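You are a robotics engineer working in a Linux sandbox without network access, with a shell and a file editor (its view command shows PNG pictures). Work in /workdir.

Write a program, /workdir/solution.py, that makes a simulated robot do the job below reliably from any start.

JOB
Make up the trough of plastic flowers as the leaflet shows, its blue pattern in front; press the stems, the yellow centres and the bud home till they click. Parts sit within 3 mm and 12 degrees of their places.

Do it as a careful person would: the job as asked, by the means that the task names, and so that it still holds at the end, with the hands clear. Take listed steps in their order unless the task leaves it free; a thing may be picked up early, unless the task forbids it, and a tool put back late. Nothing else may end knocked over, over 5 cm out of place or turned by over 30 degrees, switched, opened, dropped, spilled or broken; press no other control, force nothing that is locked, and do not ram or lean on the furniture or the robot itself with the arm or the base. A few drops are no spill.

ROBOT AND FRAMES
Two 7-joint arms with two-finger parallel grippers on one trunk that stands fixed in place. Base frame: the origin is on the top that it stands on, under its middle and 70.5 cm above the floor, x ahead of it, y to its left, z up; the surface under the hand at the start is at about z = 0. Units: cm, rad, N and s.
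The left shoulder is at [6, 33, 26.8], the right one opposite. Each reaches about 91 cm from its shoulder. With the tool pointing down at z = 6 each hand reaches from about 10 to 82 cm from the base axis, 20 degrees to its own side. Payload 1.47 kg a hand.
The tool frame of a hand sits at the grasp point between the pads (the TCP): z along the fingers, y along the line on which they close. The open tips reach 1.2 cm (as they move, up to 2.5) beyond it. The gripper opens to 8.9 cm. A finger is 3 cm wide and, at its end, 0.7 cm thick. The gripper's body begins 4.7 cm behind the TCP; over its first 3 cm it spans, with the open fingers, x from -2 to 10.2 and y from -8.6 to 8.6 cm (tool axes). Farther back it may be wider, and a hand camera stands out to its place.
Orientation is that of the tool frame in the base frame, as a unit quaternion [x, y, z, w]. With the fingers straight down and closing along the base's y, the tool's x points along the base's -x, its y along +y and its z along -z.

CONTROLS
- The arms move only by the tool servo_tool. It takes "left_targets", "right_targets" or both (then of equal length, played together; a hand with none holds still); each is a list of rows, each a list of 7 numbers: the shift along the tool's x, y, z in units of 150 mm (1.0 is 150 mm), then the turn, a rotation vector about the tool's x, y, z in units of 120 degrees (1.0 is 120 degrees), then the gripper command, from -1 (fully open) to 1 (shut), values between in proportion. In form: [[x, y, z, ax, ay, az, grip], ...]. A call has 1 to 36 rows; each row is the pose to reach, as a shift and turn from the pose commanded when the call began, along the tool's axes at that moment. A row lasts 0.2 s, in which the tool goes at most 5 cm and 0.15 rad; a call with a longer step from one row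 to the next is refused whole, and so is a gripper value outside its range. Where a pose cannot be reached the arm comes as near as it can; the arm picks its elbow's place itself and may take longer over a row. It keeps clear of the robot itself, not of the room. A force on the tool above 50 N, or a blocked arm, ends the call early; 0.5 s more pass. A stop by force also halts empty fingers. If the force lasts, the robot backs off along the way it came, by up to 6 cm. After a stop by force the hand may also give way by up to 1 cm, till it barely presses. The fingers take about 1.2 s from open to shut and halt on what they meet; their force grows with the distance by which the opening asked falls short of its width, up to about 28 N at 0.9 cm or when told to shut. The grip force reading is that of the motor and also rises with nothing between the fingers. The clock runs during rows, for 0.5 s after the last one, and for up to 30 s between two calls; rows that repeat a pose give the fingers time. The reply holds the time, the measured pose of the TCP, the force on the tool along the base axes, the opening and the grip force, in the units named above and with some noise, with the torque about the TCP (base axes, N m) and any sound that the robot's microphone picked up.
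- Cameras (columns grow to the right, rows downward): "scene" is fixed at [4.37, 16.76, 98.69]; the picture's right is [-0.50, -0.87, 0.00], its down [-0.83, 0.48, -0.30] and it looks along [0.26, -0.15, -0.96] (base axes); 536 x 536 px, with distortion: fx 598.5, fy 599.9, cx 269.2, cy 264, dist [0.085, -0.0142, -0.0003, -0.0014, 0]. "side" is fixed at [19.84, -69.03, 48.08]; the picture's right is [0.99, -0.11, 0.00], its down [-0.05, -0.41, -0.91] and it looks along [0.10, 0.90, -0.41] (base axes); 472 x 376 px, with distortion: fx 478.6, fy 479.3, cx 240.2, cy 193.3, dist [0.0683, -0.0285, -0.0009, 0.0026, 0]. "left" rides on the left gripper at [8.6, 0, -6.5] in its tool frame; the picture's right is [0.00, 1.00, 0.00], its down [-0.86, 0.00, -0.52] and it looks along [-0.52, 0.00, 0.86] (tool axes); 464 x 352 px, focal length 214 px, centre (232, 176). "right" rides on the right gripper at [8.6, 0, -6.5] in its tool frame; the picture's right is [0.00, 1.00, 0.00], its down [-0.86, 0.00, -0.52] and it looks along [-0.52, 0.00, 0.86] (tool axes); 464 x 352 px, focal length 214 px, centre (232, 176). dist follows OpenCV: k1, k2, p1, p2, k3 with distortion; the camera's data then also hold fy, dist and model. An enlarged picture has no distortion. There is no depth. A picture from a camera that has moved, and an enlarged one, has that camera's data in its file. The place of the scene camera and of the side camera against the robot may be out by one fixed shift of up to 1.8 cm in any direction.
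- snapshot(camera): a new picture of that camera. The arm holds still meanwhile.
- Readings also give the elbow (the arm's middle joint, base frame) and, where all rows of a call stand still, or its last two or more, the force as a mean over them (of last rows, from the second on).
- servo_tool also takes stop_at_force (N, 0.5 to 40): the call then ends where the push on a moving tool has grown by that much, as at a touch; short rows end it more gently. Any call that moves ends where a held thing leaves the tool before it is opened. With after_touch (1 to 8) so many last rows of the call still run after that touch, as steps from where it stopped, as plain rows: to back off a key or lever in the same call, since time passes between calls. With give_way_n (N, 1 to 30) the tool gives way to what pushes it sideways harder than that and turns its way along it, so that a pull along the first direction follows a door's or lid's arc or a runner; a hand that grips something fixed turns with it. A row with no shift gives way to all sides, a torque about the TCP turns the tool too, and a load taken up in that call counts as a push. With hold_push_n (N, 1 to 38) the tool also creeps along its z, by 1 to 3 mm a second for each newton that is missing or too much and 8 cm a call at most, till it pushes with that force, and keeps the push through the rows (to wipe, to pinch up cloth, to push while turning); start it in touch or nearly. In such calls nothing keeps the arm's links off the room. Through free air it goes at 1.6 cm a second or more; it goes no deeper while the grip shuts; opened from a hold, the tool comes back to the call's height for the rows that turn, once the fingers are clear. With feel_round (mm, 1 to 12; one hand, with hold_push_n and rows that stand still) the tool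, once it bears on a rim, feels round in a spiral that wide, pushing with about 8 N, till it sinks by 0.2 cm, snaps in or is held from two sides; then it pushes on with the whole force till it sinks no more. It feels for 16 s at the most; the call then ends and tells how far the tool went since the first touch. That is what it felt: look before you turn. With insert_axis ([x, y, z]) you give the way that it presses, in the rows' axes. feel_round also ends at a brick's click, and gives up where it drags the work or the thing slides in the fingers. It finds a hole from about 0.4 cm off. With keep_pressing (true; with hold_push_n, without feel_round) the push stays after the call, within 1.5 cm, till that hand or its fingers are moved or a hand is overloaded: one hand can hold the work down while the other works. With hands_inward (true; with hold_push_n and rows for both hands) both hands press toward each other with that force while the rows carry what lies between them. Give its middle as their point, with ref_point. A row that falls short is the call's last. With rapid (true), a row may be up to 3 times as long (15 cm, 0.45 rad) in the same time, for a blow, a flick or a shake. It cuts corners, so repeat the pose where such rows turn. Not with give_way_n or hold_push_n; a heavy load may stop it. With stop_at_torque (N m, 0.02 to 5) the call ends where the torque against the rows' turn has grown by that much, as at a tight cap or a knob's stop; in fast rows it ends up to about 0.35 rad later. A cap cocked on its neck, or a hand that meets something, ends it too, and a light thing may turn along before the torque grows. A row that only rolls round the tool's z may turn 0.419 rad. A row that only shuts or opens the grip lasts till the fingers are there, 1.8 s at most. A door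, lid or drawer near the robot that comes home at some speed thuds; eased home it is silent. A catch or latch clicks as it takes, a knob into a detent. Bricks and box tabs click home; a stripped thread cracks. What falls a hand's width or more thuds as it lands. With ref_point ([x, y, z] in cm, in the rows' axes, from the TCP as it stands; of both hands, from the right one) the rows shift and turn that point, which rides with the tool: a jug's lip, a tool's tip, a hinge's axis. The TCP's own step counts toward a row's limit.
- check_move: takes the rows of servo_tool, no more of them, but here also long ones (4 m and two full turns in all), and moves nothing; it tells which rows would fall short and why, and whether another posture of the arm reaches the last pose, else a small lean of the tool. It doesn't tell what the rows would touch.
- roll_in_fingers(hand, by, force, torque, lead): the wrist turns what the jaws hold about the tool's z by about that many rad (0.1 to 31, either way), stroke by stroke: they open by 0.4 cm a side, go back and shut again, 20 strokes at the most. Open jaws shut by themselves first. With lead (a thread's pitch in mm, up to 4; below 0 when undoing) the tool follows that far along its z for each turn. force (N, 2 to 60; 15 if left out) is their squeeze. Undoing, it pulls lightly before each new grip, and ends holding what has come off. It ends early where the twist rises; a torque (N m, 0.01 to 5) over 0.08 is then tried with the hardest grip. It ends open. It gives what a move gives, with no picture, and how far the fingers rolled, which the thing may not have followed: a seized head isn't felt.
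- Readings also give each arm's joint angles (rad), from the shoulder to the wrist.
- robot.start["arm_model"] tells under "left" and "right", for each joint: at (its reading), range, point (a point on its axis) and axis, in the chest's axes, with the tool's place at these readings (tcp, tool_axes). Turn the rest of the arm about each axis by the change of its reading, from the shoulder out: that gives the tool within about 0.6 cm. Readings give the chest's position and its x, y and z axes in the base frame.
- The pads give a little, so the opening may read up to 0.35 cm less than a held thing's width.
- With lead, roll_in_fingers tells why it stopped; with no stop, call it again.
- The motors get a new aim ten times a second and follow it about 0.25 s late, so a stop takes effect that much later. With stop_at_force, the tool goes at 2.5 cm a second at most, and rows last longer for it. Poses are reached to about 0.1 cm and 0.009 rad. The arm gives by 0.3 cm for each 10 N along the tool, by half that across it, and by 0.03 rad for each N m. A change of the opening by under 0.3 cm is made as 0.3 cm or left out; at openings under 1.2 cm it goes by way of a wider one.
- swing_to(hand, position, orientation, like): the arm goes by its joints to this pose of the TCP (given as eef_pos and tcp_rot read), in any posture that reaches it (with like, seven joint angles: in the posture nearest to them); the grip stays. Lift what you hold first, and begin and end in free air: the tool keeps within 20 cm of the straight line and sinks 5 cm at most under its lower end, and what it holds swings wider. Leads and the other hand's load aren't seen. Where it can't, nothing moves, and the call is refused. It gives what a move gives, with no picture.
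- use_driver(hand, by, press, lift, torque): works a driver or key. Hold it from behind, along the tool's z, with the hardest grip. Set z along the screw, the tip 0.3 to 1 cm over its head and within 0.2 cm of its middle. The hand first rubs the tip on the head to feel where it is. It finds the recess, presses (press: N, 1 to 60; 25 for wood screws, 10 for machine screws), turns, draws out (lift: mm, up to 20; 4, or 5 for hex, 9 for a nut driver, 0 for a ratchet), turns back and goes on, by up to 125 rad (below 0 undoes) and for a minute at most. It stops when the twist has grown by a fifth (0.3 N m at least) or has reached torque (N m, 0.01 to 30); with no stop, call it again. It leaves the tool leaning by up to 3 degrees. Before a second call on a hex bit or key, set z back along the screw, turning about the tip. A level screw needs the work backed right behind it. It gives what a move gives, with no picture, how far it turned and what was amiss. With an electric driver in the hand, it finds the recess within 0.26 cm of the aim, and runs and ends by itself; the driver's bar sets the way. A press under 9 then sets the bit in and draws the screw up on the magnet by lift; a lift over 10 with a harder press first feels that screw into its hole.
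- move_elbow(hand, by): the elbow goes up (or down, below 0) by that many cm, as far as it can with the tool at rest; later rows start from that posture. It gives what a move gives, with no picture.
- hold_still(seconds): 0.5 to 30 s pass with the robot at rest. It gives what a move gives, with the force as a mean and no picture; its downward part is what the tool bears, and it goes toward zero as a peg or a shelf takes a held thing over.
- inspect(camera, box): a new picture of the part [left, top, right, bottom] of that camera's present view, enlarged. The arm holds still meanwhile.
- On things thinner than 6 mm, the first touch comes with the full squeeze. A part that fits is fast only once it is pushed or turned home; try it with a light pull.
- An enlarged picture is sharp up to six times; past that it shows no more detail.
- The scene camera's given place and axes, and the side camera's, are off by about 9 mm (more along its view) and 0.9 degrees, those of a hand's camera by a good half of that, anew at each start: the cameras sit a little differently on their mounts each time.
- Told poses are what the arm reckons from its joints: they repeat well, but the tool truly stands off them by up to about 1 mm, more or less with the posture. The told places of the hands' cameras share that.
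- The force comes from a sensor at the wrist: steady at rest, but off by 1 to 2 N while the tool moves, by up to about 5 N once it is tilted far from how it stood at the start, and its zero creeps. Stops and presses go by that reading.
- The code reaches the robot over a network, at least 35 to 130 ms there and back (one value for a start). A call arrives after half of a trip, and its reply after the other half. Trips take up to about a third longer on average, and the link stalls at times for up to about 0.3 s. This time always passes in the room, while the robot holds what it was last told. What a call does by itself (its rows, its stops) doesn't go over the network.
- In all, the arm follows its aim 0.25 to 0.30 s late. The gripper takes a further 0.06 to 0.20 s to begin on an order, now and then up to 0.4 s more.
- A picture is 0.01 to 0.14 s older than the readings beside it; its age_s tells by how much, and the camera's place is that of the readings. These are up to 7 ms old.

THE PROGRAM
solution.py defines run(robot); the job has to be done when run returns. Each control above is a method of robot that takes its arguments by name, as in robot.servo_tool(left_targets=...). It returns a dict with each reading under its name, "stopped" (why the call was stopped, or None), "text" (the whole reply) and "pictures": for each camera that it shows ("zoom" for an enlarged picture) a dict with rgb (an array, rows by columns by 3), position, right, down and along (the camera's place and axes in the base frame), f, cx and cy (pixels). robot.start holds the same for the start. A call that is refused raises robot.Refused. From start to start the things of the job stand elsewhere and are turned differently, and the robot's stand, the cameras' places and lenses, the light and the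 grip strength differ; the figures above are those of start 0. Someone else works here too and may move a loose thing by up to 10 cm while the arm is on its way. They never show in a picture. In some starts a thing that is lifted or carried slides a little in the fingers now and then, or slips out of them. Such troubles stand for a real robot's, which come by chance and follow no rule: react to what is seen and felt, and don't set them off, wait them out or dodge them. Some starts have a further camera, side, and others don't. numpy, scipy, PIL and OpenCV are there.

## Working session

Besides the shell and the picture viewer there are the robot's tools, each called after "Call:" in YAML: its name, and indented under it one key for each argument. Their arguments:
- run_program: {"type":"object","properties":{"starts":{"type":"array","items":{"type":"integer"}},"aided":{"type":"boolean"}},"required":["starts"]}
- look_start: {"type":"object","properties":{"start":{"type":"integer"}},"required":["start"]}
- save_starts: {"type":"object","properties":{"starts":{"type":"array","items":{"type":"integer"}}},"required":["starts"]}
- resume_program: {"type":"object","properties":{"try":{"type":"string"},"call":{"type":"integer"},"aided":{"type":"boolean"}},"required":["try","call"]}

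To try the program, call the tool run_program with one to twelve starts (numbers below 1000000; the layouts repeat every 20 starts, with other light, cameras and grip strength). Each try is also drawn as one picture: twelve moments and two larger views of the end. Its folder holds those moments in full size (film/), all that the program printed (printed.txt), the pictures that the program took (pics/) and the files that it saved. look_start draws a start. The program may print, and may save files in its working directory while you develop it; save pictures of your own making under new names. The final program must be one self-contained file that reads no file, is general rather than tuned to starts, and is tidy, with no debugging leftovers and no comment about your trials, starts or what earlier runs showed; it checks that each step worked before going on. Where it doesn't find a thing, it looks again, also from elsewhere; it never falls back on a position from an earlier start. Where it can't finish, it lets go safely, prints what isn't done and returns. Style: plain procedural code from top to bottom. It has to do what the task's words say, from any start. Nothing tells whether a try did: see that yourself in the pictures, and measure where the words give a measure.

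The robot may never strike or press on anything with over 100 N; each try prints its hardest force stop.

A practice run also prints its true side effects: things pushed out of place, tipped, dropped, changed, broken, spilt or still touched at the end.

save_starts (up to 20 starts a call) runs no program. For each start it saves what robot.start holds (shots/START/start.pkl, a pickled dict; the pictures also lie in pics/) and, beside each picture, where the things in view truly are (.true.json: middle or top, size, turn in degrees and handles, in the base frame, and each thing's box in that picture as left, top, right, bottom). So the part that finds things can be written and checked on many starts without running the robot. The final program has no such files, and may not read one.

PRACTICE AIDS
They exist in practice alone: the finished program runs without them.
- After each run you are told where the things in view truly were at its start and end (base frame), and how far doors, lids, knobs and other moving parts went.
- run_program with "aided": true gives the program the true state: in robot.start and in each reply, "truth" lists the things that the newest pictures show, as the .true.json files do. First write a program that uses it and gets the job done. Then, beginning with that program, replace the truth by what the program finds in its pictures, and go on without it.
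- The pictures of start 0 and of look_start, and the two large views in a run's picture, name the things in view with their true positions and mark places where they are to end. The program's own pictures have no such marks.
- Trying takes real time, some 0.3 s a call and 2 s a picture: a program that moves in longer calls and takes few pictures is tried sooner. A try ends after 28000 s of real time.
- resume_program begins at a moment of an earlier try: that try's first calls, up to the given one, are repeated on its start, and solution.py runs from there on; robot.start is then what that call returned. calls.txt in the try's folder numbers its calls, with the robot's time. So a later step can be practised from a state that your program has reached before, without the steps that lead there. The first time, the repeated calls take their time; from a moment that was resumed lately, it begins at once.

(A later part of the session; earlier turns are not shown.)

```bash
cd /workdir; cat src/60_plan.py
```

```text
# ---------------------------------------------------------------- choosing a hold

# Per kind: the height at which it is held; half the width and half the height of the patch
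# that the pads are to cover there; the sides from which the hand grips it squarely; and how
# far above its seat it may be let go where the fingers have no room.
GRIPS = dict(short=(7.0, 0.5, 1.0, [0], 0), medium=(10.0, 0.5, 1.0, [0], 0), long=(13.0, 0.5, 1.0, [0], 0),
             bud=(16.7, 0.5, 0.5, [0], 1.5), leaf=(1.2, 1.25, 0.25, [0], 3.0), calyx=(1.0, 1.1, 0.25, [18, 54], 0.3),
             large=(1.9, 0.8, 0.5, [0, 30], 0.3), small=(1.55, 0.9, 0.35, [18, 54], 0.9), centre=(1.35, 0.4, 0.35, [0], 0.6))
CLICKING = RODS + ('centre',)
IN_THE_CLEAR = 1.5
LET_GO = 0.45


def centred(kind, grasp):
    """The part's pose in the tool frame once the pads have shut on it, and its width between them."""
    cloud = carry(grasp, SHAPES[kind]['cloud'])
    between = cloud[(abs(cloud[:, 0]) < 1.5) & (abs(cloud[:, 2] - 0.45) < 2), 1]
    if not len(between):
        raise Trouble(f'the {kind} is not between the fingers')
    return shifted(grasp, [0, -(between.max() + between.min()) / 2, 0]), np.ptp(between)


def hand_attitudes(kind, rough):
    """Spin, lean and roll of the hand against the part, and their cost. Rough ones only serve to shift a part."""
    square = GRIPS[kind][3]
    if not rough:
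        return [(spin, lean, 0, abs(lean) / 30) for spin, lean in product(square, range(-90, 91, 15))]
    spins = [(spin + off, abs(off) / 6) for spin in square for off in ([0] if kind in CLICKING else [0, -12, 12])]
    spins += [(-24, 4), (24, 4), (90, 6), (75, 7), (105, 7)] * (kind == 'leaf')
    leans = [*range(-180, 180, 15), -22, -8, 8, 22] if kind not in CLICKING else range(-135, 136, 15)
    return [(spin, lean, roll, cost + abs(roll) / 5)
            for (spin, cost), lean, roll in product(spins, leans, [0] if kind in CLICKING else [0, -15, 15])]


@cache
def holds(kind, rough):
    """Ways to hold a part, best first: its pose in the tool frame, its width there and the opening that goes round it."""
    height, wide, high = GRIPS[kind][:3]
    part, found = cKDTree(SHAPES[kind]['cloud']), []
    for spin, lean, roll, cost in hand_attitudes(kind, rough):
        pose = inv(downward(spin, lean, roll)) @ frame([0, 0, -height])
        width = centred(kind, shifted(pose, 1.5 * UP))[1]
        c, s = abs(np.cos(np.radians(lean))), abs(np.sin(np.radians(lean)))
        for (size, spare, play), side in product(((1, 0.5, 1.2), (1, 0.05, 1.2), (0.7, 0.05, 0.9), (0.35, 0.05, 0.7)), (0, 1, -1)):
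            across, along = size * (wide * c + high * s), size * (wide * s + high * c) + width / 2 * abs(np.radians(roll))
            if side and (across > 1.2 or not lean):
                continue
            grasp, reached = centred(kind, shifted(pose, [side * (1.5 - across), 0, tip_reach(width) - along - spare]))
            balls = hand_balls(round(reached + play, 1))
            if reached + play < WIDEST and (part.query(carry(inv(grasp), balls[:, :3]))[0] - balls[:, 3]).min() > 0.15:
                found.append(dict(kind=kind, grasp=grasp, width=reached, open=reached + play,
                                  cost=cost + 8 * (1 - size) + 0.4 * abs(side) + 0.6 * (spare < 0.1)))
    return sorted(found, key=lambda hold: hold['cost'])


def stances(hold, poses, costs, gap, around):
    """The tool poses that go with these poses of the part and leave the hand room, cheapest first, with their costs."""
    tools = np.array(poses) @ inv(hold['grasp'])
    keep = (tools[:, 2, 2] < 0.1) & (abs(tools[:, 2, 1]) < 0.45)
    if not keep.any():
        return []
    shut = hand_balls(round(hold['width'] - 0.3, 1))
    room = hand_room(tools[keep], np.vstack([hand_balls(round(gap, 1)), shut[shut[:, 2] > 1.5]]), around, 0.8)
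    costs = (costs + 3 * abs(tools[:, 2, 1]))[keep] + 5 * (0.8 - room) ** 2
    return [(costs[k], tools[keep][k]) for k in np.argsort(costs) if room[k] > 0.1]


@cache
def twin_turns(kind):
    """The turns about its bore that leave a part looking the same."""
    return np.array([turned('z', spin) for spin in range(0, 360, SHAPES[kind]['period'])])


def taking_stances(hold, pose, around):
    return stances(hold, pose @ twin_turns(hold['kind']), 0, hold['open'], around)


def seating_stances(hold, goal, around, drop):
    """Stances at which the part is in its seat, or at most drop above it."""
    found, poses = [], goal @ twin_turns(hold['kind'])
    for rise in np.linspace(0, drop, 7 if drop else 1):
        found += stances(hold, frame(rise * UP) @ poses, 3 * rise / (drop + 0.3), hold['width'] + LET_GO, around)
    return sorted(found, key=lambda stance: stance[0])


def free_spots(thing):
    """Two level places with room all round, where a part can be put down and taken anew."""
    size = SHAPES[thing['kind']]['radius']
    grid = carry(NOW['bench'], level_grid((1, 0), (13, 24), 1, 0).reshape(-1, 3))
    rim = ground(grid[:, None] + (size + 1) * np.array([[1, 0, 0], [-1, 0, 0], [0, 1, 0], [0, -1, 0]]))
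    grid[:, 2] = rim[:, 0]
    around = surroundings('left', all_but(thing), parked=True)
    flat = cKDTree(points_of(all_but(thing))[:-1, :2]).query(grid[:, :2])[0] - size
    overhead = room_at(grid[:, None] + 14 * UP, np.zeros(1), around, around['robot'][around['others']:], 13)
    score = np.where((np.ptp(rim, axis=1) < 0.1) & (flat > 0.5), np.minimum(flat, 4) + overhead / 2, -99)
    first = score.argmax()
    return grid[[first, (score - 99 * (np.linalg.norm(grid - grid[first], axis=1) < 12)).argmax()]]


def resting_stances(hold, spots, around):
    """Stances at which the part touches down on one of the spots, as nearly upright as the hold allows."""
    kind, form = hold['kind'], SHAPES[hold['kind']]
    hinge = unit(hold['grasp'][1, :3] * [1, 1, 0])
    poses, costs = [], []
    for slope in range(-90, 91, 15):
        lying = abs(slope) == 90
        if kind in RODS and not lying or kind == 'centre' and abs(slope) > 30 and not lying:
            continue
        pose = frame(axes=Rotation.from_rotvec(np.radians(slope) * hinge).as_matrix()) @ frame(-form['middle'])
        if -0.45 < (pose @ inv(hold['grasp']))[2, 2]:
            continue
        pose = shifted(pose, -carry(pose, form['points'])[:, 2].min() * UP)
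        poses += [frame(spot) @ turn @ pose for spot in spots for turn in twin_turns('centre')[::2]]
        costs += [abs(slope) / (8 if kind == 'centre' else 4)] * (len(poses) - len(costs))
    return stances(hold, poses, np.array(costs), hold['open'], around) if poses else []


def way_out(pose, balls, load, around, aslant):
    """Poses by which the hand gets from this one into the clear, with its load or leaving it behind; none if it cannot."""
    left_behind = cKDTree(carry(pose, load[:, :3]))

    def rooms(shifts):
        poses = pose + np.array([frame(by) - np.eye(4) for by in shifts])
        past = (left_behind.query(carry(pose, balls[:, :3]) + shifts[:, None], distance_upper_bound=6)[0] - balls[:, 3]).min(1)
        own, carried = hand_room(poses, balls, around, 1.6), hand_room(poses, load, around, 1.6)
        return np.where(past > -0.05, own, -1), carried, np.min([own, carried, past], axis=0) >= IN_THE_CLEAR

    for top in (9, 26):
        own, carried, free = rooms(np.arange(top)[:, None] * UP)
        if free.any():
            break
    k = free.argmax()
    best = (own[1:k + 1].min(), [shifted(pose, k * UP)]) if k else (0.1, [])
    if best[1] and best[0] > np.clip(own[0] - 0.1, 0.1, 0.4):
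        return best[1]
    best = max(best, (0.1, []), key=lambda way: way[0])
    knees = [k for k in (1, 3, 6) if aslant and own[:k + 1].min() > 0.1 and carried[k] > 0.3]
    for knee, x, y in product(knees, (0, -0.3, 0.3, -0.7, 0.7), (0, -0.3, 0.3, -0.7, 0.7)):
        path = knee * UP + np.arange(1, 15)[:, None] * unit(np.array([x, y, 1]))
        if best[0] < min(0.5, own[1:knee + 1].min() - 0.05) and np.min(rooms(path[1::4])[:2]) > best[0]:
            aside, loaded, free = rooms(path)
            k = free.argmax()
            worst = min(own[1:knee + 1].min(), aside[:k + 1].min(), loaded[:k + 1].min())
            if free.any() and worst > best[0]:
                best = worst, [shifted(pose, knee * UP), shifted(pose, path[k])]
    return best[1]


def best_stance(hand, hold, options, around, known, limit=np.inf, aslant=False):
    """Of these stances the one that suits the arm best: its cost, and the poses from it out into the clear."""
    best = (limit, [])
    for cost, pose in options:
        if cost + 1 >= best[0]:
            break
        key = hand, *np.round(pose[:3, :3] * 8).astype(int).ravel(), *np.round(pose[:3, 3] / 3).astype(int)
        if key not in known:
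            known[key] = min([99, *best_postures(hand, [shifted(pose, 5 * UP), pose], around)[1]]) + NOW['chance'].uniform(0, NOW['whim'])
        if cost + known[key] < min(best[0] - 0.5, 99):
            way = way_out(pose, hand_balls(round(hold['width'] + LET_GO, 1)), load_balls(hold, hold['grasp']), around, aslant)
            if way and len(best_postures(hand, [*way[::-1], pose], around)[0]):
                best = cost + known[key], [pose, *way]
            else:
                known[key] += 4 if known[key] < 12 else 99
    return best


def plan_move(thing, goal, rough=False, near=None):
    """The best hand, hold and way in by which the thing can be brought to the goal; with no goal, to a free spot."""
    arounds = {hand: surroundings(hand, all_but(thing), parked=True) for hand in HANDS}
    around = dict(arounds['left'], robot=arounds['left']['robot'][arounds['left']['others']:])
    spots = free_spots(thing) if goal is None else None
    best, known = dict(cost=np.inf), {}
    for hold in holds(thing['kind'], rough):
        if hold['cost'] + 4 >= best['cost']:
            break
        takes = taking_stances(hold, thing['pose'], around)
        if near:
            takes = sorted(((cost + min(apart(pose, tool(near))[1] / 10, 4), pose) for cost, pose in takes), key=lambda stance: stance[0])
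        puts = None
        for hand in HANDS:
            base = hold['cost'] + (4 if near else 1) * is_parked(hand)
            first, way = best_stance(hand, hold, takes, arounds[hand], known, best['cost'] - base - 1.5, aslant=True)
            if not way:
                continue
            if puts is None:
                puts = resting_stances(hold, spots, around) if goal is None else seating_stances(hold, goal, around, GRIPS[hold['kind']][4])
            second, put = best_stance(hand, hold, puts, arounds[hand], known, best['cost'] - base - first)
            if put:
                best = dict(cost=base + first + second, hand=hand, hold=hold, way=way, put=put, goal=goal)
    return best


def choose_plan(thing, goal, near=None):
    """Straight to the goal where that can be done; else, and for a centre on its side, by way of a free spot."""
    routes = [(goal, False), (None, False), (None, True)]
    if thing['kind'] == 'centre' and tilt(thing['pose']) > 30:
        routes = routes[1:] + routes[:1]
    for target, rough in routes:
        plan = plan_move(thing, target, rough, near)
        if 'hand' in plan:
            return plan
    raise Trouble(f"there is no hold for the {thing['colour']} {thing['kind']}")
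```

```bash
cd /workdir; cat src/70_handle.py src/80_job.py dev/t10.py dev/log.py dev/mkx.sh
```

```text
# ---------------------------------------------------------------- close looks

def the_trough():
    return next(thing for thing in THINGS if thing['kind'] == 'trough')


def seated(hole=None):
    """What has been put in or over this hole, from the stem up; or over any hole."""
    return sorted((thing for thing in THINGS if 'hole' in thing and hole in (None, thing['hole'])), key=lambda thing: thing['pose'][2, 3])


def forget(thing):
    THINGS[:] = [other for other in THINGS if other is not thing]


def move_things(things, old, new):
    step = new @ inv(old)
    for thing in things:
        thing['pose'] = step @ thing['pose']


def vantages(hand, points, colour, ignored):
    """Two shifts of the hand from which its camera sees the points well and from different sides."""
    start, load = tool(hand), ARMS[hand]['load']
    around, middle = surroundings(hand, all_but()), points.mean(0)
    across = unit(start[:3, 1] * [1, 1, 0])
    shifts = np.array([a * across + b * np.cross(across, UP) + c * UP for a, b, c in product(range(-9, 10, 3), range(-12, 13, 4), (0, 3, 7))])
    shifts = shifts[hand_room([shifted(start, by) for by in shifts], carried_balls(hand), around, 1.5) > 1.2]
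    things = [thing for thing in all_but(*ignored) if np.linalg.norm(middle_of(thing) - middle) < 28]
    others, twins = points_of(things), points_of([thing for thing in things if thing['colour'] == colour])
    held = np.zeros((0, 3)) if load is None else carry(start @ load['grasp'], SHAPES[load['kind']]['cloud'])
    scores, sights = [], []
    for by in shifts:
        view = view_from(hand, shifted(start, by))
        lens = eye(view)[:3, 3]
        seen = in_sight(view, points, np.vstack([others, held + by, lens + 0.4 * (twins - lens)])) & within(view, pixels(view, points)[0], 25)
        scores.append(seen.mean() - 0.012 * abs(np.linalg.norm(middle - lens) - 13) - 0.006 * np.linalg.norm(by))
        sights.append(unit(middle - lens))
    pairs = sorted(combinations(np.argsort(scores)[-60:], 2),
                   key=lambda pair: -sum(scores[k] for k in pair) - 1.2 * min(np.linalg.norm(sights[pair[0]] - sights[pair[1]]), 0.55))
    free = cache(lambda k: can_glide(hand, [shifted(start, shifts[k])], around))
    return next(([shifts[k] for k in pair] for pair in pairs if all(map(free, pair))), [np.zeros(3)])


def look_round(hand, points, colour, ignored=(), margin=1.2, watched=None):
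    """Enlarged views of the points from two sides; the hand comes back to where it was."""
    start, views = tool(hand), []
    watched = points if watched is None else watched
    for by in vantages(hand, watched[::len(watched) // 60 + 1], colour, ignored):
        if views and not can_glide(hand, [shifted(start, by)], surroundings(hand, all_but())):
            glide(hand, start, pace=2)
        glide(hand, shifted(start, by), pace=2)
        views.append(look(hand, points, margin))
    glide(hand, start, pace=2)
    return views


def examine(hand, thing):
    """Measure a part closely where it was last seen, and make sure that it is still there."""
    kind, colour, form = thing['kind'], thing['colour'], SHAPES[thing['kind']]
    points = points_of([thing])[:-1]
    points = points[points[:, 2] > ground(points) - 0.1]
    views, others = without(look_round(hand, points, colour, [thing]), colour, thing)
    if 'hole' in thing or kind in RODS and tilt(thing['pose']) < 20:
        pose, share = fit(form, colour, thing['pose'], views, others, doubt=(0.3, 0.3, 0.2, 2, 2, 15), reaches=(0.5, 0.3, 0.2, 0.12, 0.08))
    else:
        pose, share = settled(kind, colour, thing['pose'], views, others)
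        if share < 0.85 or kind == 'centre':
            pose, share = max((pose, share), identify([kind], colour, middle_of(thing), views, others)[1:], key=lambda result: result[1])
    note('examine', thing, pose, share, views)
    if share < 0.45:
        forget(thing)
        raise Trouble(f'the {colour} {kind} is not where it was')
    thing['pose'] = pose


def measure_holes(hand, hole):
    """Bring the trough's pose up to date from the rings round its empty holes, above all this one."""
    trough = the_trough()
    guess, empty = trough['pose'], [k for k in range(len(HOLES)) if not seated(k)]
    ring = level_grid(carry(guess, HOLES[hole])[:2], (1.1, 1.1), 0.55, guess[2, 3] + SOIL + 0.4).reshape(-1, 3)
    views = look_round(hand, carry(guess, HOLES[empty]), None, margin=2.8, watched=ring)
    seen = [(view, k, spot) for view in views for k, spot in ring_spots(view, guess) if k in empty]
    if hole not in [k for _, k, _ in seen] or len({k for _, k, _ in seen}) < min(len(empty), 2):
        raise Trouble('the hole in the trough was not found')

    def misses(x):
        pose = nudged(guess, np.r_[x[:3], 0, 0, x[3]])
        gaps = [(pixels(view, carry(pose, HOLES[k]))[0] - spot) / view['f'] * (1500 if k == hole else 400) for view, k, spot in seen]
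        return np.r_[np.ravel(gaps), x / [2, 2, 0.1, 0.05]]

    solved = least_squares(misses, np.zeros(4), loss='soft_l1')
    note('holes', trough, nudged(guess, np.r_[solved.x[:3], 0, 0, solved.x[3]]), abs(solved.fun).max(), views)
    move_things([trough, *seated()], guess, nudged(guess, np.r_[solved.x[:3], 0, 0, solved.x[3]]))


def measure_pin(hand, hole):
    """Bring the pose of this hole's stem, and of what is on it, up to date from the pin at its top."""
    stem = seated(hole)[0]
    form = SHAPES[stem['kind']]
    top = frame(form['height'] * UP)
    pin = carry(stem['pose'] @ top, np.linspace(0, -2, 12)[:, None] * UP)
    views, others = without(look_round(hand, pin, 'green', [stem], margin=2.2), 'green', stem)
    pose, share = fit(form, 'green', stem['pose'], views, others, doubt=(0.3, 0.3, 0.15, 0.2, 0.2, 0.01), pivot=top,
                      reaches=(0.5, 0.3, 0.2, 0.12, 0.08))
    note('pin', stem, pose, share, views)
    if share < 0.4:
        raise Trouble('the top of the stem was not found')
    move_things(seated(hole), stem['pose'] @ top, frame((pose @ top)[:3, 3], stem['pose'][:3, :3]))


def measure_grasp(hand):
    """See how the part sits in the fingers now."""
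    load = ARMS[hand]['load']
    kind, colour, form = load['kind'], load['colour'], SHAPES[load['kind']]
    view = look(hand, carry(tool(hand) @ load['grasp'], form['points']), 1.0)
    views = [in_tool(blind_to(view, [thing for thing in all_but() if thing['colour'] == colour]))]
    pivot = inv(load['taken']) @ frame(carry(load['taken'], GRIPS[kind][0] * UP))
    roll = 0.5 if kind in CLICKING else 3
    grasp, share = fit(form, colour, load['taken'], views, doubt=(0.06, 0.06, 0.06, roll, 4, 4), pivot=pivot)
    if share < 0.8:
        for drop, swivel in product((0, 0.5, 1.0), (0, -20, 20, -45, 45)):
            guess = shifted(load['taken'] @ pivot @ turned('y', swivel) @ inv(pivot), -drop * tool(hand)[2, :3])
            pose, found = fit(form, colour, guess, views, doubt=(0.3, 0.08, 0.3, roll, 15, 8), pivot=pivot)
            if found > share + 0.08:
                grasp, share, load['taken'] = pose, found, pose
    note('grasp', dict(load, pose=load['grasp']), grasp, share, views)
    if share < 0.45:
        raise Trouble(f'the {colour} {kind} is not in the fingers as it should be')
    load['grasp'] = grasp


# ---------------------------------------------------------------- picking up and putting in place

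def rise_clear(hand):
    """Go straight up till the hand and what it holds are in the clear."""
    rises = np.arange(0, 21.)
    room = hand_room([shifted(tool(hand), rise * UP) for rise in rises], carried_balls(hand), surroundings(hand, all_but()), IN_THE_CLEAR)
    rise = rises[room.argmax()]
    if rise:
        slide(hand, min(rise, 2) * UP, pace=0.5, stop_at_force=15)
    if rise > 2:
        slide(hand, (rise - 2) * UP, pace=1.0)


def pick_up(thing, goal):
    """Take the part in a hold that suits the goal, or else one that suits a free spot; returns the plan."""
    plan = choose_plan(thing, goal)
    for looks in range(4):
        hand, hold, (pose, *way) = plan['hand'], plan['hold'], plan['way']
        if looks and apart(tool(hand), way[-1])[1] < 35 and can_glide(hand, way[-1:], surroundings(hand, all_but()), 0.6):
            break
        go_to(hand, [*way[::-1], pose], hold['open'])
        examine(hand, thing)
        plan = choose_plan(thing, goal, hand)
    else:
        raise Trouble(f"no hold for the {thing['kind']} could be settled on")
    ARMS[hand]['gap'] = hold['open']
    glide(hand, way[-1], pace=2, rest=2)
    for stop, pace in [(stop, 0.5) for stop in way[:-1]] + [(shifted(pose, UP), 0.5), (pose, 0.2)]:
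        if glide(hand, stop, pace=pace, stop_at_force=5)['stopped'] and apart(tool(hand), pose)[0] > 0.25:
            forget(thing)
            raise Trouble(f"the fingers met something on their way to the {thing['kind']}")
    set_gap(hand, 0 if thing['kind'] in CLICKING else hold['width'] - 0.6)
    grasp = centred(thing['kind'], inv(tool(hand)) @ thing['pose'])[0]
    note('grip', hand, plan, thing)
    thing.pop('hole', None)
    thing.update(grasp=grasp, taken=grasp, width=hold['width'], open=hold['open'])
    ARMS[hand]['load'] = thing
    for stop in way:
        glide(hand, stop, pace=0.5, stop_at_force=15)
    measure_grasp(hand)
    return plan


def carry_over(hand, options):
    """Bring what the hand holds to hang over the best of these stances, and return that stance."""
    load, around = ARMS[hand]['load'], surroundings(hand, all_but())
    way = best_stance(hand, load, options, around, {})[1]
    if not way:
        raise Trouble(f"the {load['kind']} cannot be brought to its place in this hold")
    poses = [shifted(way[0], rise * UP) for rise in np.arange(0, way[1][2, 3] - way[0][2, 3] + 1.1)]
    go_to(hand, [poses[hand_room(poses, carried_balls(hand), around, IN_THE_CLEAR).argmax()], *way])
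    return way[0]


def let_go(hand):
    """Open as far as there is room for, up to the opening that went round the part."""
    load, around = ARMS[hand]['load'], surroundings(hand, all_but())
    gaps = np.linspace(load['open'], load['width'] + LET_GO, 4)
    load['pose'] = tool(hand) @ load['grasp']
    set_gap(hand, next((gap for gap in gaps if hand_room([tool(hand)], hand_balls(gap), around)[0] > 0.2), gaps[-1]))
    ARMS[hand]['load'] = None


def put_down(hand):
    """Put what the hand holds on a free spot, upright if the hold allows."""
    load = ARMS[hand]['load']
    kind = load['kind']
    pose = carry_over(hand, resting_stances(load, free_spots(load), surroundings(hand, all_but())))
    glide(hand, shifted(pose, UP), pace=0.5, stop_at_force=4)
    glide(hand, shifted(pose, -0.1 * UP), pace=0.1, stop_at_force=2.5)
    let_go(hand)
    if tilt(load['pose']) < (45 if kind in CLICKING else 100):
        load['pose'] = resting(kind, frame(load['pose'][:3, 3]) @ turned('z', heading(load['pose'])))
    note('down', hand, load)
    rise_clear(hand)


def thread(hand, final, entry):
    """Lower the held part over its pin or into its hole, which it meets at this height above the final pose.

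    Where it catches, it is lifted a little and tried again slightly aside.
    """
    along = unit(np.cross(final[:3, 1], UP))
    height = entry + 0.5
    for a, b in ((0, 0), (1, 0), (-1, 0), (0, 1), (0, -1), (1, 1), (-1, -1), (1, -1), (-1, 1), (2, 0), (-2, 0), (0, 2), (0, -2)):
        aim = shifted(final, (0.14 if height > entry else 0.07) * (a * along + b * np.cross(along, UP)))
        glide(hand, shifted(aim, height * UP), pace=0.5, stop_at_force=5, rest=2)
        for depth, pace in ((max(height - 1.3, -0.1), 0.1), (-0.1, 0.25)):
            if tool(hand)[2, 3] - final[2, 3] > depth + 0.1 and glide(hand, shifted(aim, depth * UP), pace=pace, stop_at_force=3)['stopped']:
                break
        left = tool(hand)[2, 3] - final[2, 3]
        note('thread', hand, (a, b), left, entry, aim)
        if left < 0.35:
            return
        height = left + 0.5
        slide(hand, 0.5 * UP)
    raise Trouble('the part does not go on')


def push_home(hand, limit, clicks):
    """Push straight down in short steps, against the arm's sideways give, till there is a click."""
    start, before, steps = tool(hand), force(hand)[2], 0
    while NOW['clicks'] == clicks and force(hand)[2] - before < limit and start[2, 3] - tool(hand)[2, 3] < 1.0 and steps < 16:
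        slide(hand, (start - tool(hand))[:3, 3] * [0.8, 0.8, 0] - 0.28 * UP)
        steps += 1
    note('push', hand, start, before, steps, NOW['clicks'] > clicks)
    end = tool(hand)[2, 3]
    for _ in range(3):
        if force(hand)[2] - before > 4:
            slide(hand, (start - tool(hand))[:3, 3] * [1, 1, 0] + 0.055 * (force(hand)[2] - before) * UP)
    return NOW['clicks'] > clicks


def press(thing):
    """Press a stem, a centre or the bud home with the shut finger tips."""
    top = frame(carry(thing['pose'], SHAPES[thing['kind']]['height'] * UP))
    hold = dict(kind='centre', grasp=frame(tip_reach(0) * UP) @ inv(downward(0)), width=0.3, open=0.3)
    plans = []
    for hand in HANDS:
        around = surroundings(hand, all_but(thing), parked=True)
        cost, way = best_stance(hand, hold, taking_stances(hold, top, around), around, {})
        plans.append((cost + 4 * is_parked(hand), hand, way))
    _, hand, way = min(plans, key=lambda plan: plan[0])
    if not way:
        raise Trouble(f"no hand can get on top of the {thing['kind']}")
    pose = way[0]
    go_to(hand, [shifted(pose, 3 * UP), pose], 0)
    clicks = NOW['clicks']
    glide(hand, shifted(pose, 0.7 * UP), pace=0.5, stop_at_force=3)
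    glide(hand, shifted(pose, -1.0 * UP), pace=0.15, stop_at_force=3)
    clicked = push_home(hand, 38, clicks)
    slide(hand, 4 * UP, pace=1.0)
    return hand, clicked


# ---------------------------------------------------------------- the job

FLOWERS = ((0, 'short', 'red'), (2, 'medium', 'orange'), (1, 'long', 'pink'))
LEAFLET = ([(stem, 'green', hole) for hole, stem, _ in FLOWERS]
           + [(kind, 'green', hole) for kind in ('leaf', 'calyx') for hole, _, _ in FLOWERS]
           + [(kind, colour, hole) for kind in ('large', 'small') for hole, _, colour in FLOWERS]
           + [('centre', 'yellow', hole) for hole, _, _ in FLOWERS] + [('bud', 'green', 3)])
STACK = dict(calyx=0, large=1.16, small=1.76, centre=2.36)
FOOT_DEPTH = 2.5


def seat(kind, hole):
    """The pose in which a part is to end, and how far above that it first meets its hole or pin."""
    trough = the_trough()['pose']
    if kind in RODS:
        return trough @ frame(HOLES[hole] - FOOT_DEPTH * UP), FOOT_DEPTH
    stem = seated(hole)[0]
    length = SHAPES[stem['kind']]['height']
    height = COLLAR if kind == 'leaf' else length - PIN + STACK[kind]
    return frame(carry(stem['pose'], height * UP)) @ turned('z', heading(trough) + 60 * (kind == 'leaf')), length - height


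def put_on(hand, hole):
    """Put what the hand holds in its seat and let go; returns whether it has clicked."""
    load = ARMS[hand]['load']
    kind, drop = load['kind'], GRIPS[load['kind']][4] + 0.3
    carry_over(hand, seating_stances(load, seat(kind, hole)[0], surroundings(hand, all_but()), drop))
    (measure_holes if kind in RODS else measure_pin)(hand, hole)
    measure_grasp(hand)
    goal, entry = seat(kind, hole)
    options = [(cost + apart(pose, tool(hand))[1] / 3, pose) for cost, pose in seating_stances(load, goal, surroundings(hand, all_but()), drop)
               if apart(pose, tool(hand))[1] < 25]
    if not options:
        raise Trouble(f'the {kind} has turned in the fingers')
    final = min(options, key=lambda option: option[0])[1]
    raised = (final @ load['grasp'])[2, 3] - goal[2, 3]
    glide(hand, shifted(final, max(tool(hand)[2, 3] - final[2, 3], entry - raised + 1.2) * UP), pace=1.0)
    clicks = NOW['clicks']
    thread(hand, final, entry - raised)
    if kind in CLICKING and raised < 0.1:
        push_home(hand, 21, clicks)
    let_go(hand)
    load.update(hole=hole, pose=goal, clicked=NOW['clicks'] > clicks)
    rise_clear(hand)


def fit_part(kind, colour, hole):
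    """Do one line of the leaflet."""
    loose = [thing for thing in THINGS if (thing['kind'], thing['colour']) == (kind, colour) and 'hole' not in thing]
    if not loose:
        raise Trouble(f'no {colour} {kind} is in sight')
    goal = seat(kind, hole)[0]
    thing = min(loose, key=lambda thing: tilt(thing['pose']))
    for _ in range(4):
        plan = pick_up(thing, goal)
        hand = plan['hand']
        if plan['goal'] is not None:
            break
        put_down(hand)
    else:
        raise Trouble(f'the {colour} {kind} could not be got into a hold that suits its place')
    put_on(hand, hole)
    if kind in CLICKING and not thing['clicked']:
        hand, thing['clicked'] = press(thing)
    examine(hand, thing)
    note('seat', thing, seat(kind, hole)[0])
import traceback,copy
def run(robot):
    NOW.update(robot=robot, read=robot.start, settled=True, clicks=0, whim=0., chance=np.random.default_rng(0))
    try:
        get_ready();NOW['first']=copy.deepcopy(THINGS);say('missing',missing())
        for kind, colour, hole in LEAFLET:
            fit_part(kind, colour, hole)
        for h in HANDS: park(h)
    except Exception: say(traceback.format_exc()[-600:]);print(traceback.format_exc()[-200:])
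    finally: finish()

import pickle,time
LOG=[];_order=order
def order(control,**a):
    r=_order(control,**a)
    if control in('snapshot','inspect'):
        d=dict(list(r['pictures'].values())[0] if control=='snapshot' else r['pictures']['zoom']);d['tag']=NOW.get('tag','');d['hand']=a['camera']
        d['read']={k:v for k,v in NOW['read'].items() if k not in('pictures','text','truth','arm_model')}
        d['jpg']=cv2.imencode('.jpg',d.pop('rgb'),[1,97,cv2.IMWRITE_JPEG_SAMPLING_FACTOR,cv2.IMWRITE_JPEG_SAMPLING_FACTOR_444])[1];LOG.append(d)
    return r
def dump(): pickle.dump(LOG,open('log.pkl','wb'))
def attempt(f,*a,**k):
    try: f(*a,**k);return True
    except Trouble as e: print('FAIL',str(e)[:200])
def brief(tag,hand):
    r=NOW['read'];extra=[l for l in r['text'].split('\n') if l and not l.startswith(('left_','right_','chest','time','left joints','right joints','stopped in'))]
    print(tag,round(r['time'],1),np.array(r[hand+'_eef_pos']),'F',np.array(r[hand+'_contact_force']),'gap',round(r[hand+'_finger_gap'],2),r[hand+'_grasp_force'],(r['stopped'] or '')[:40],extra or '')
def watch(hand,P,dist,yaw,lean,up=-8.):
    R=downward(yaw,lean);a=np.radians(31.2+up);pose=shifted(R,np.array(P)-carry(R,[8.6,0,-6.5]+dist*np.array([-np.sin(a),0,np.cos(a)])))
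    if hand_room([pose],carried_balls(hand),surroundings(hand,all_but()))[0]<1: raise Trouble('no room')
    go_to(hand,[pose])
np.set_printoptions(suppress=True,linewidth=200,precision=2)
NOTES=open('notes.txt','w') if __import__('os').getcwd()!='/workdir' else None
VIEWS=[]
def say(*a): print(f"{NOW['read']['time']:.0f}",*a,file=NOTES,flush=True)
def _lean(P): return round(np.degrees(np.arctan2(P[2,0],-P[2,2])))
def _yaw(P): return round(np.degrees(np.arctan2(P[0,1],-P[1,1])))%360
def _shot(tag,views,form,pose,old):
    ims=[]
    for v in views:
        im=np.ascontiguousarray(np.clip(v['smooth'][:,:,::-1],0,255).astype(np.uint8))
        if 'blind' in v: im[::3,::3][v['blind'][::3,::3]>0]=(255,0,0)
        for u in pixels(v,carry(pose,outline(v,form,pose,160)[0]))[0]: cv2.circle(im,tuple(np.round(u*8).astype(int).tolist()),6,(255,255,255),-1,cv2.LINE_AA,3)
        cv2.putText(im,f"{NOW['read']['time']:.0f} {tag}",(3,14),0,0.5,(0,255,255),1);ims.append(im)
    for k,im in enumerate(ims): cv2.imwrite(f"n_{NOW['read']['time']:06.1f}_{tag.split()[0]}_{k}.jpg",im)
    VIEWS.append(dict(tag=tag,time=NOW['read']['time'],n=len(LOG),pose=pose,old=old,things=[{k:v for k,v in t.items()} for t in THINGS],load={h:ARMS[h]['load'] and dict(ARMS[h]['load']) for h in HANDS}))
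def note(what,*a):
    if what in('examine','pin','holes','grasp'):
        t,pose,share,views=a;tag=f"{what}-{t['kind']} s{share:.2f}"
        if pose is None: say(tag);return
        m=SHAPES[t['kind']]['middle'] if what!='pin' else SHAPES[t['kind']]['height']*UP
        if what=='grasp': m=0*m
        d=carry(pose,m)-carry(t['pose'],m);r=np.degrees(Rotation.from_matrix(pose[:3,:3]@t['pose'][:3,:3].T).as_rotvec())
        say(tag,carry(pose,m),'d',d,'r',r.round(0),f"T{tilt(pose):.0f}" if what=='examine' else f"gap {opening(views[0]['hand'])}" if what=='grasp' else '');_shot(tag,views,SHAPES[t['kind']],pose,t['pose'])
    elif what=='grip':
        h,p,t=a;say('GRIP',t['kind'],t['colour'],h,f"c{p['cost']:.0f} lean {_lean(tool(h))} yaw {_yaw(tool(h))} w{p['hold']['width']:.2f} gap {opening(h)} F{NOW['read'][h+'_grasp_force']}",force(h),'off',(tool(h)-p['way'][0])[:3,3],'seat' if p['goal'] is not None else 'stage')
    elif what=='thread':
        h,o,left,entry,aim=a;say('thread',o,f'left {left:.2f} entry {entry:.2f} lean {_lean(aim)} yaw {_yaw(aim)}','off',(tool(h)-aim)[:2,3],force(h))
    elif what=='push':
        h,s,b,n,c=a;say('push',n,c,force(h),(tool(h)-s)[:3,3])
    elif what=='down':
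        h,t=a;say('down',t['pose'][:3,3],f'lean {_lean(tool(h))} yaw {_yaw(tool(h))}',force(h))
    elif what=='seat':
        t,g=a;o=inv(g)@t['pose'];say('SEAT',t['kind'],t['hole'],o[:3,3],f"T{tilt(o):.0f} spin {wrapped(heading(o),SHAPES[t['kind']]['period']):.0f}",t.get('clicked'))
    else: say(what,*a)
def finish():
    LOG.append(dict(tag='end',arms={h:(ARMS[h]['mount'],ARMS[h].get('cast')) for h in HANDS},bench=NOW.get('bench'),views=VIEWS,things=THINGS,first=NOW.get('first')));dump()
#!/bin/bash
cd /workdir; cat src/*.py dev/log.py dev/$1.py > solution.py; python -m py_compile solution.py
```

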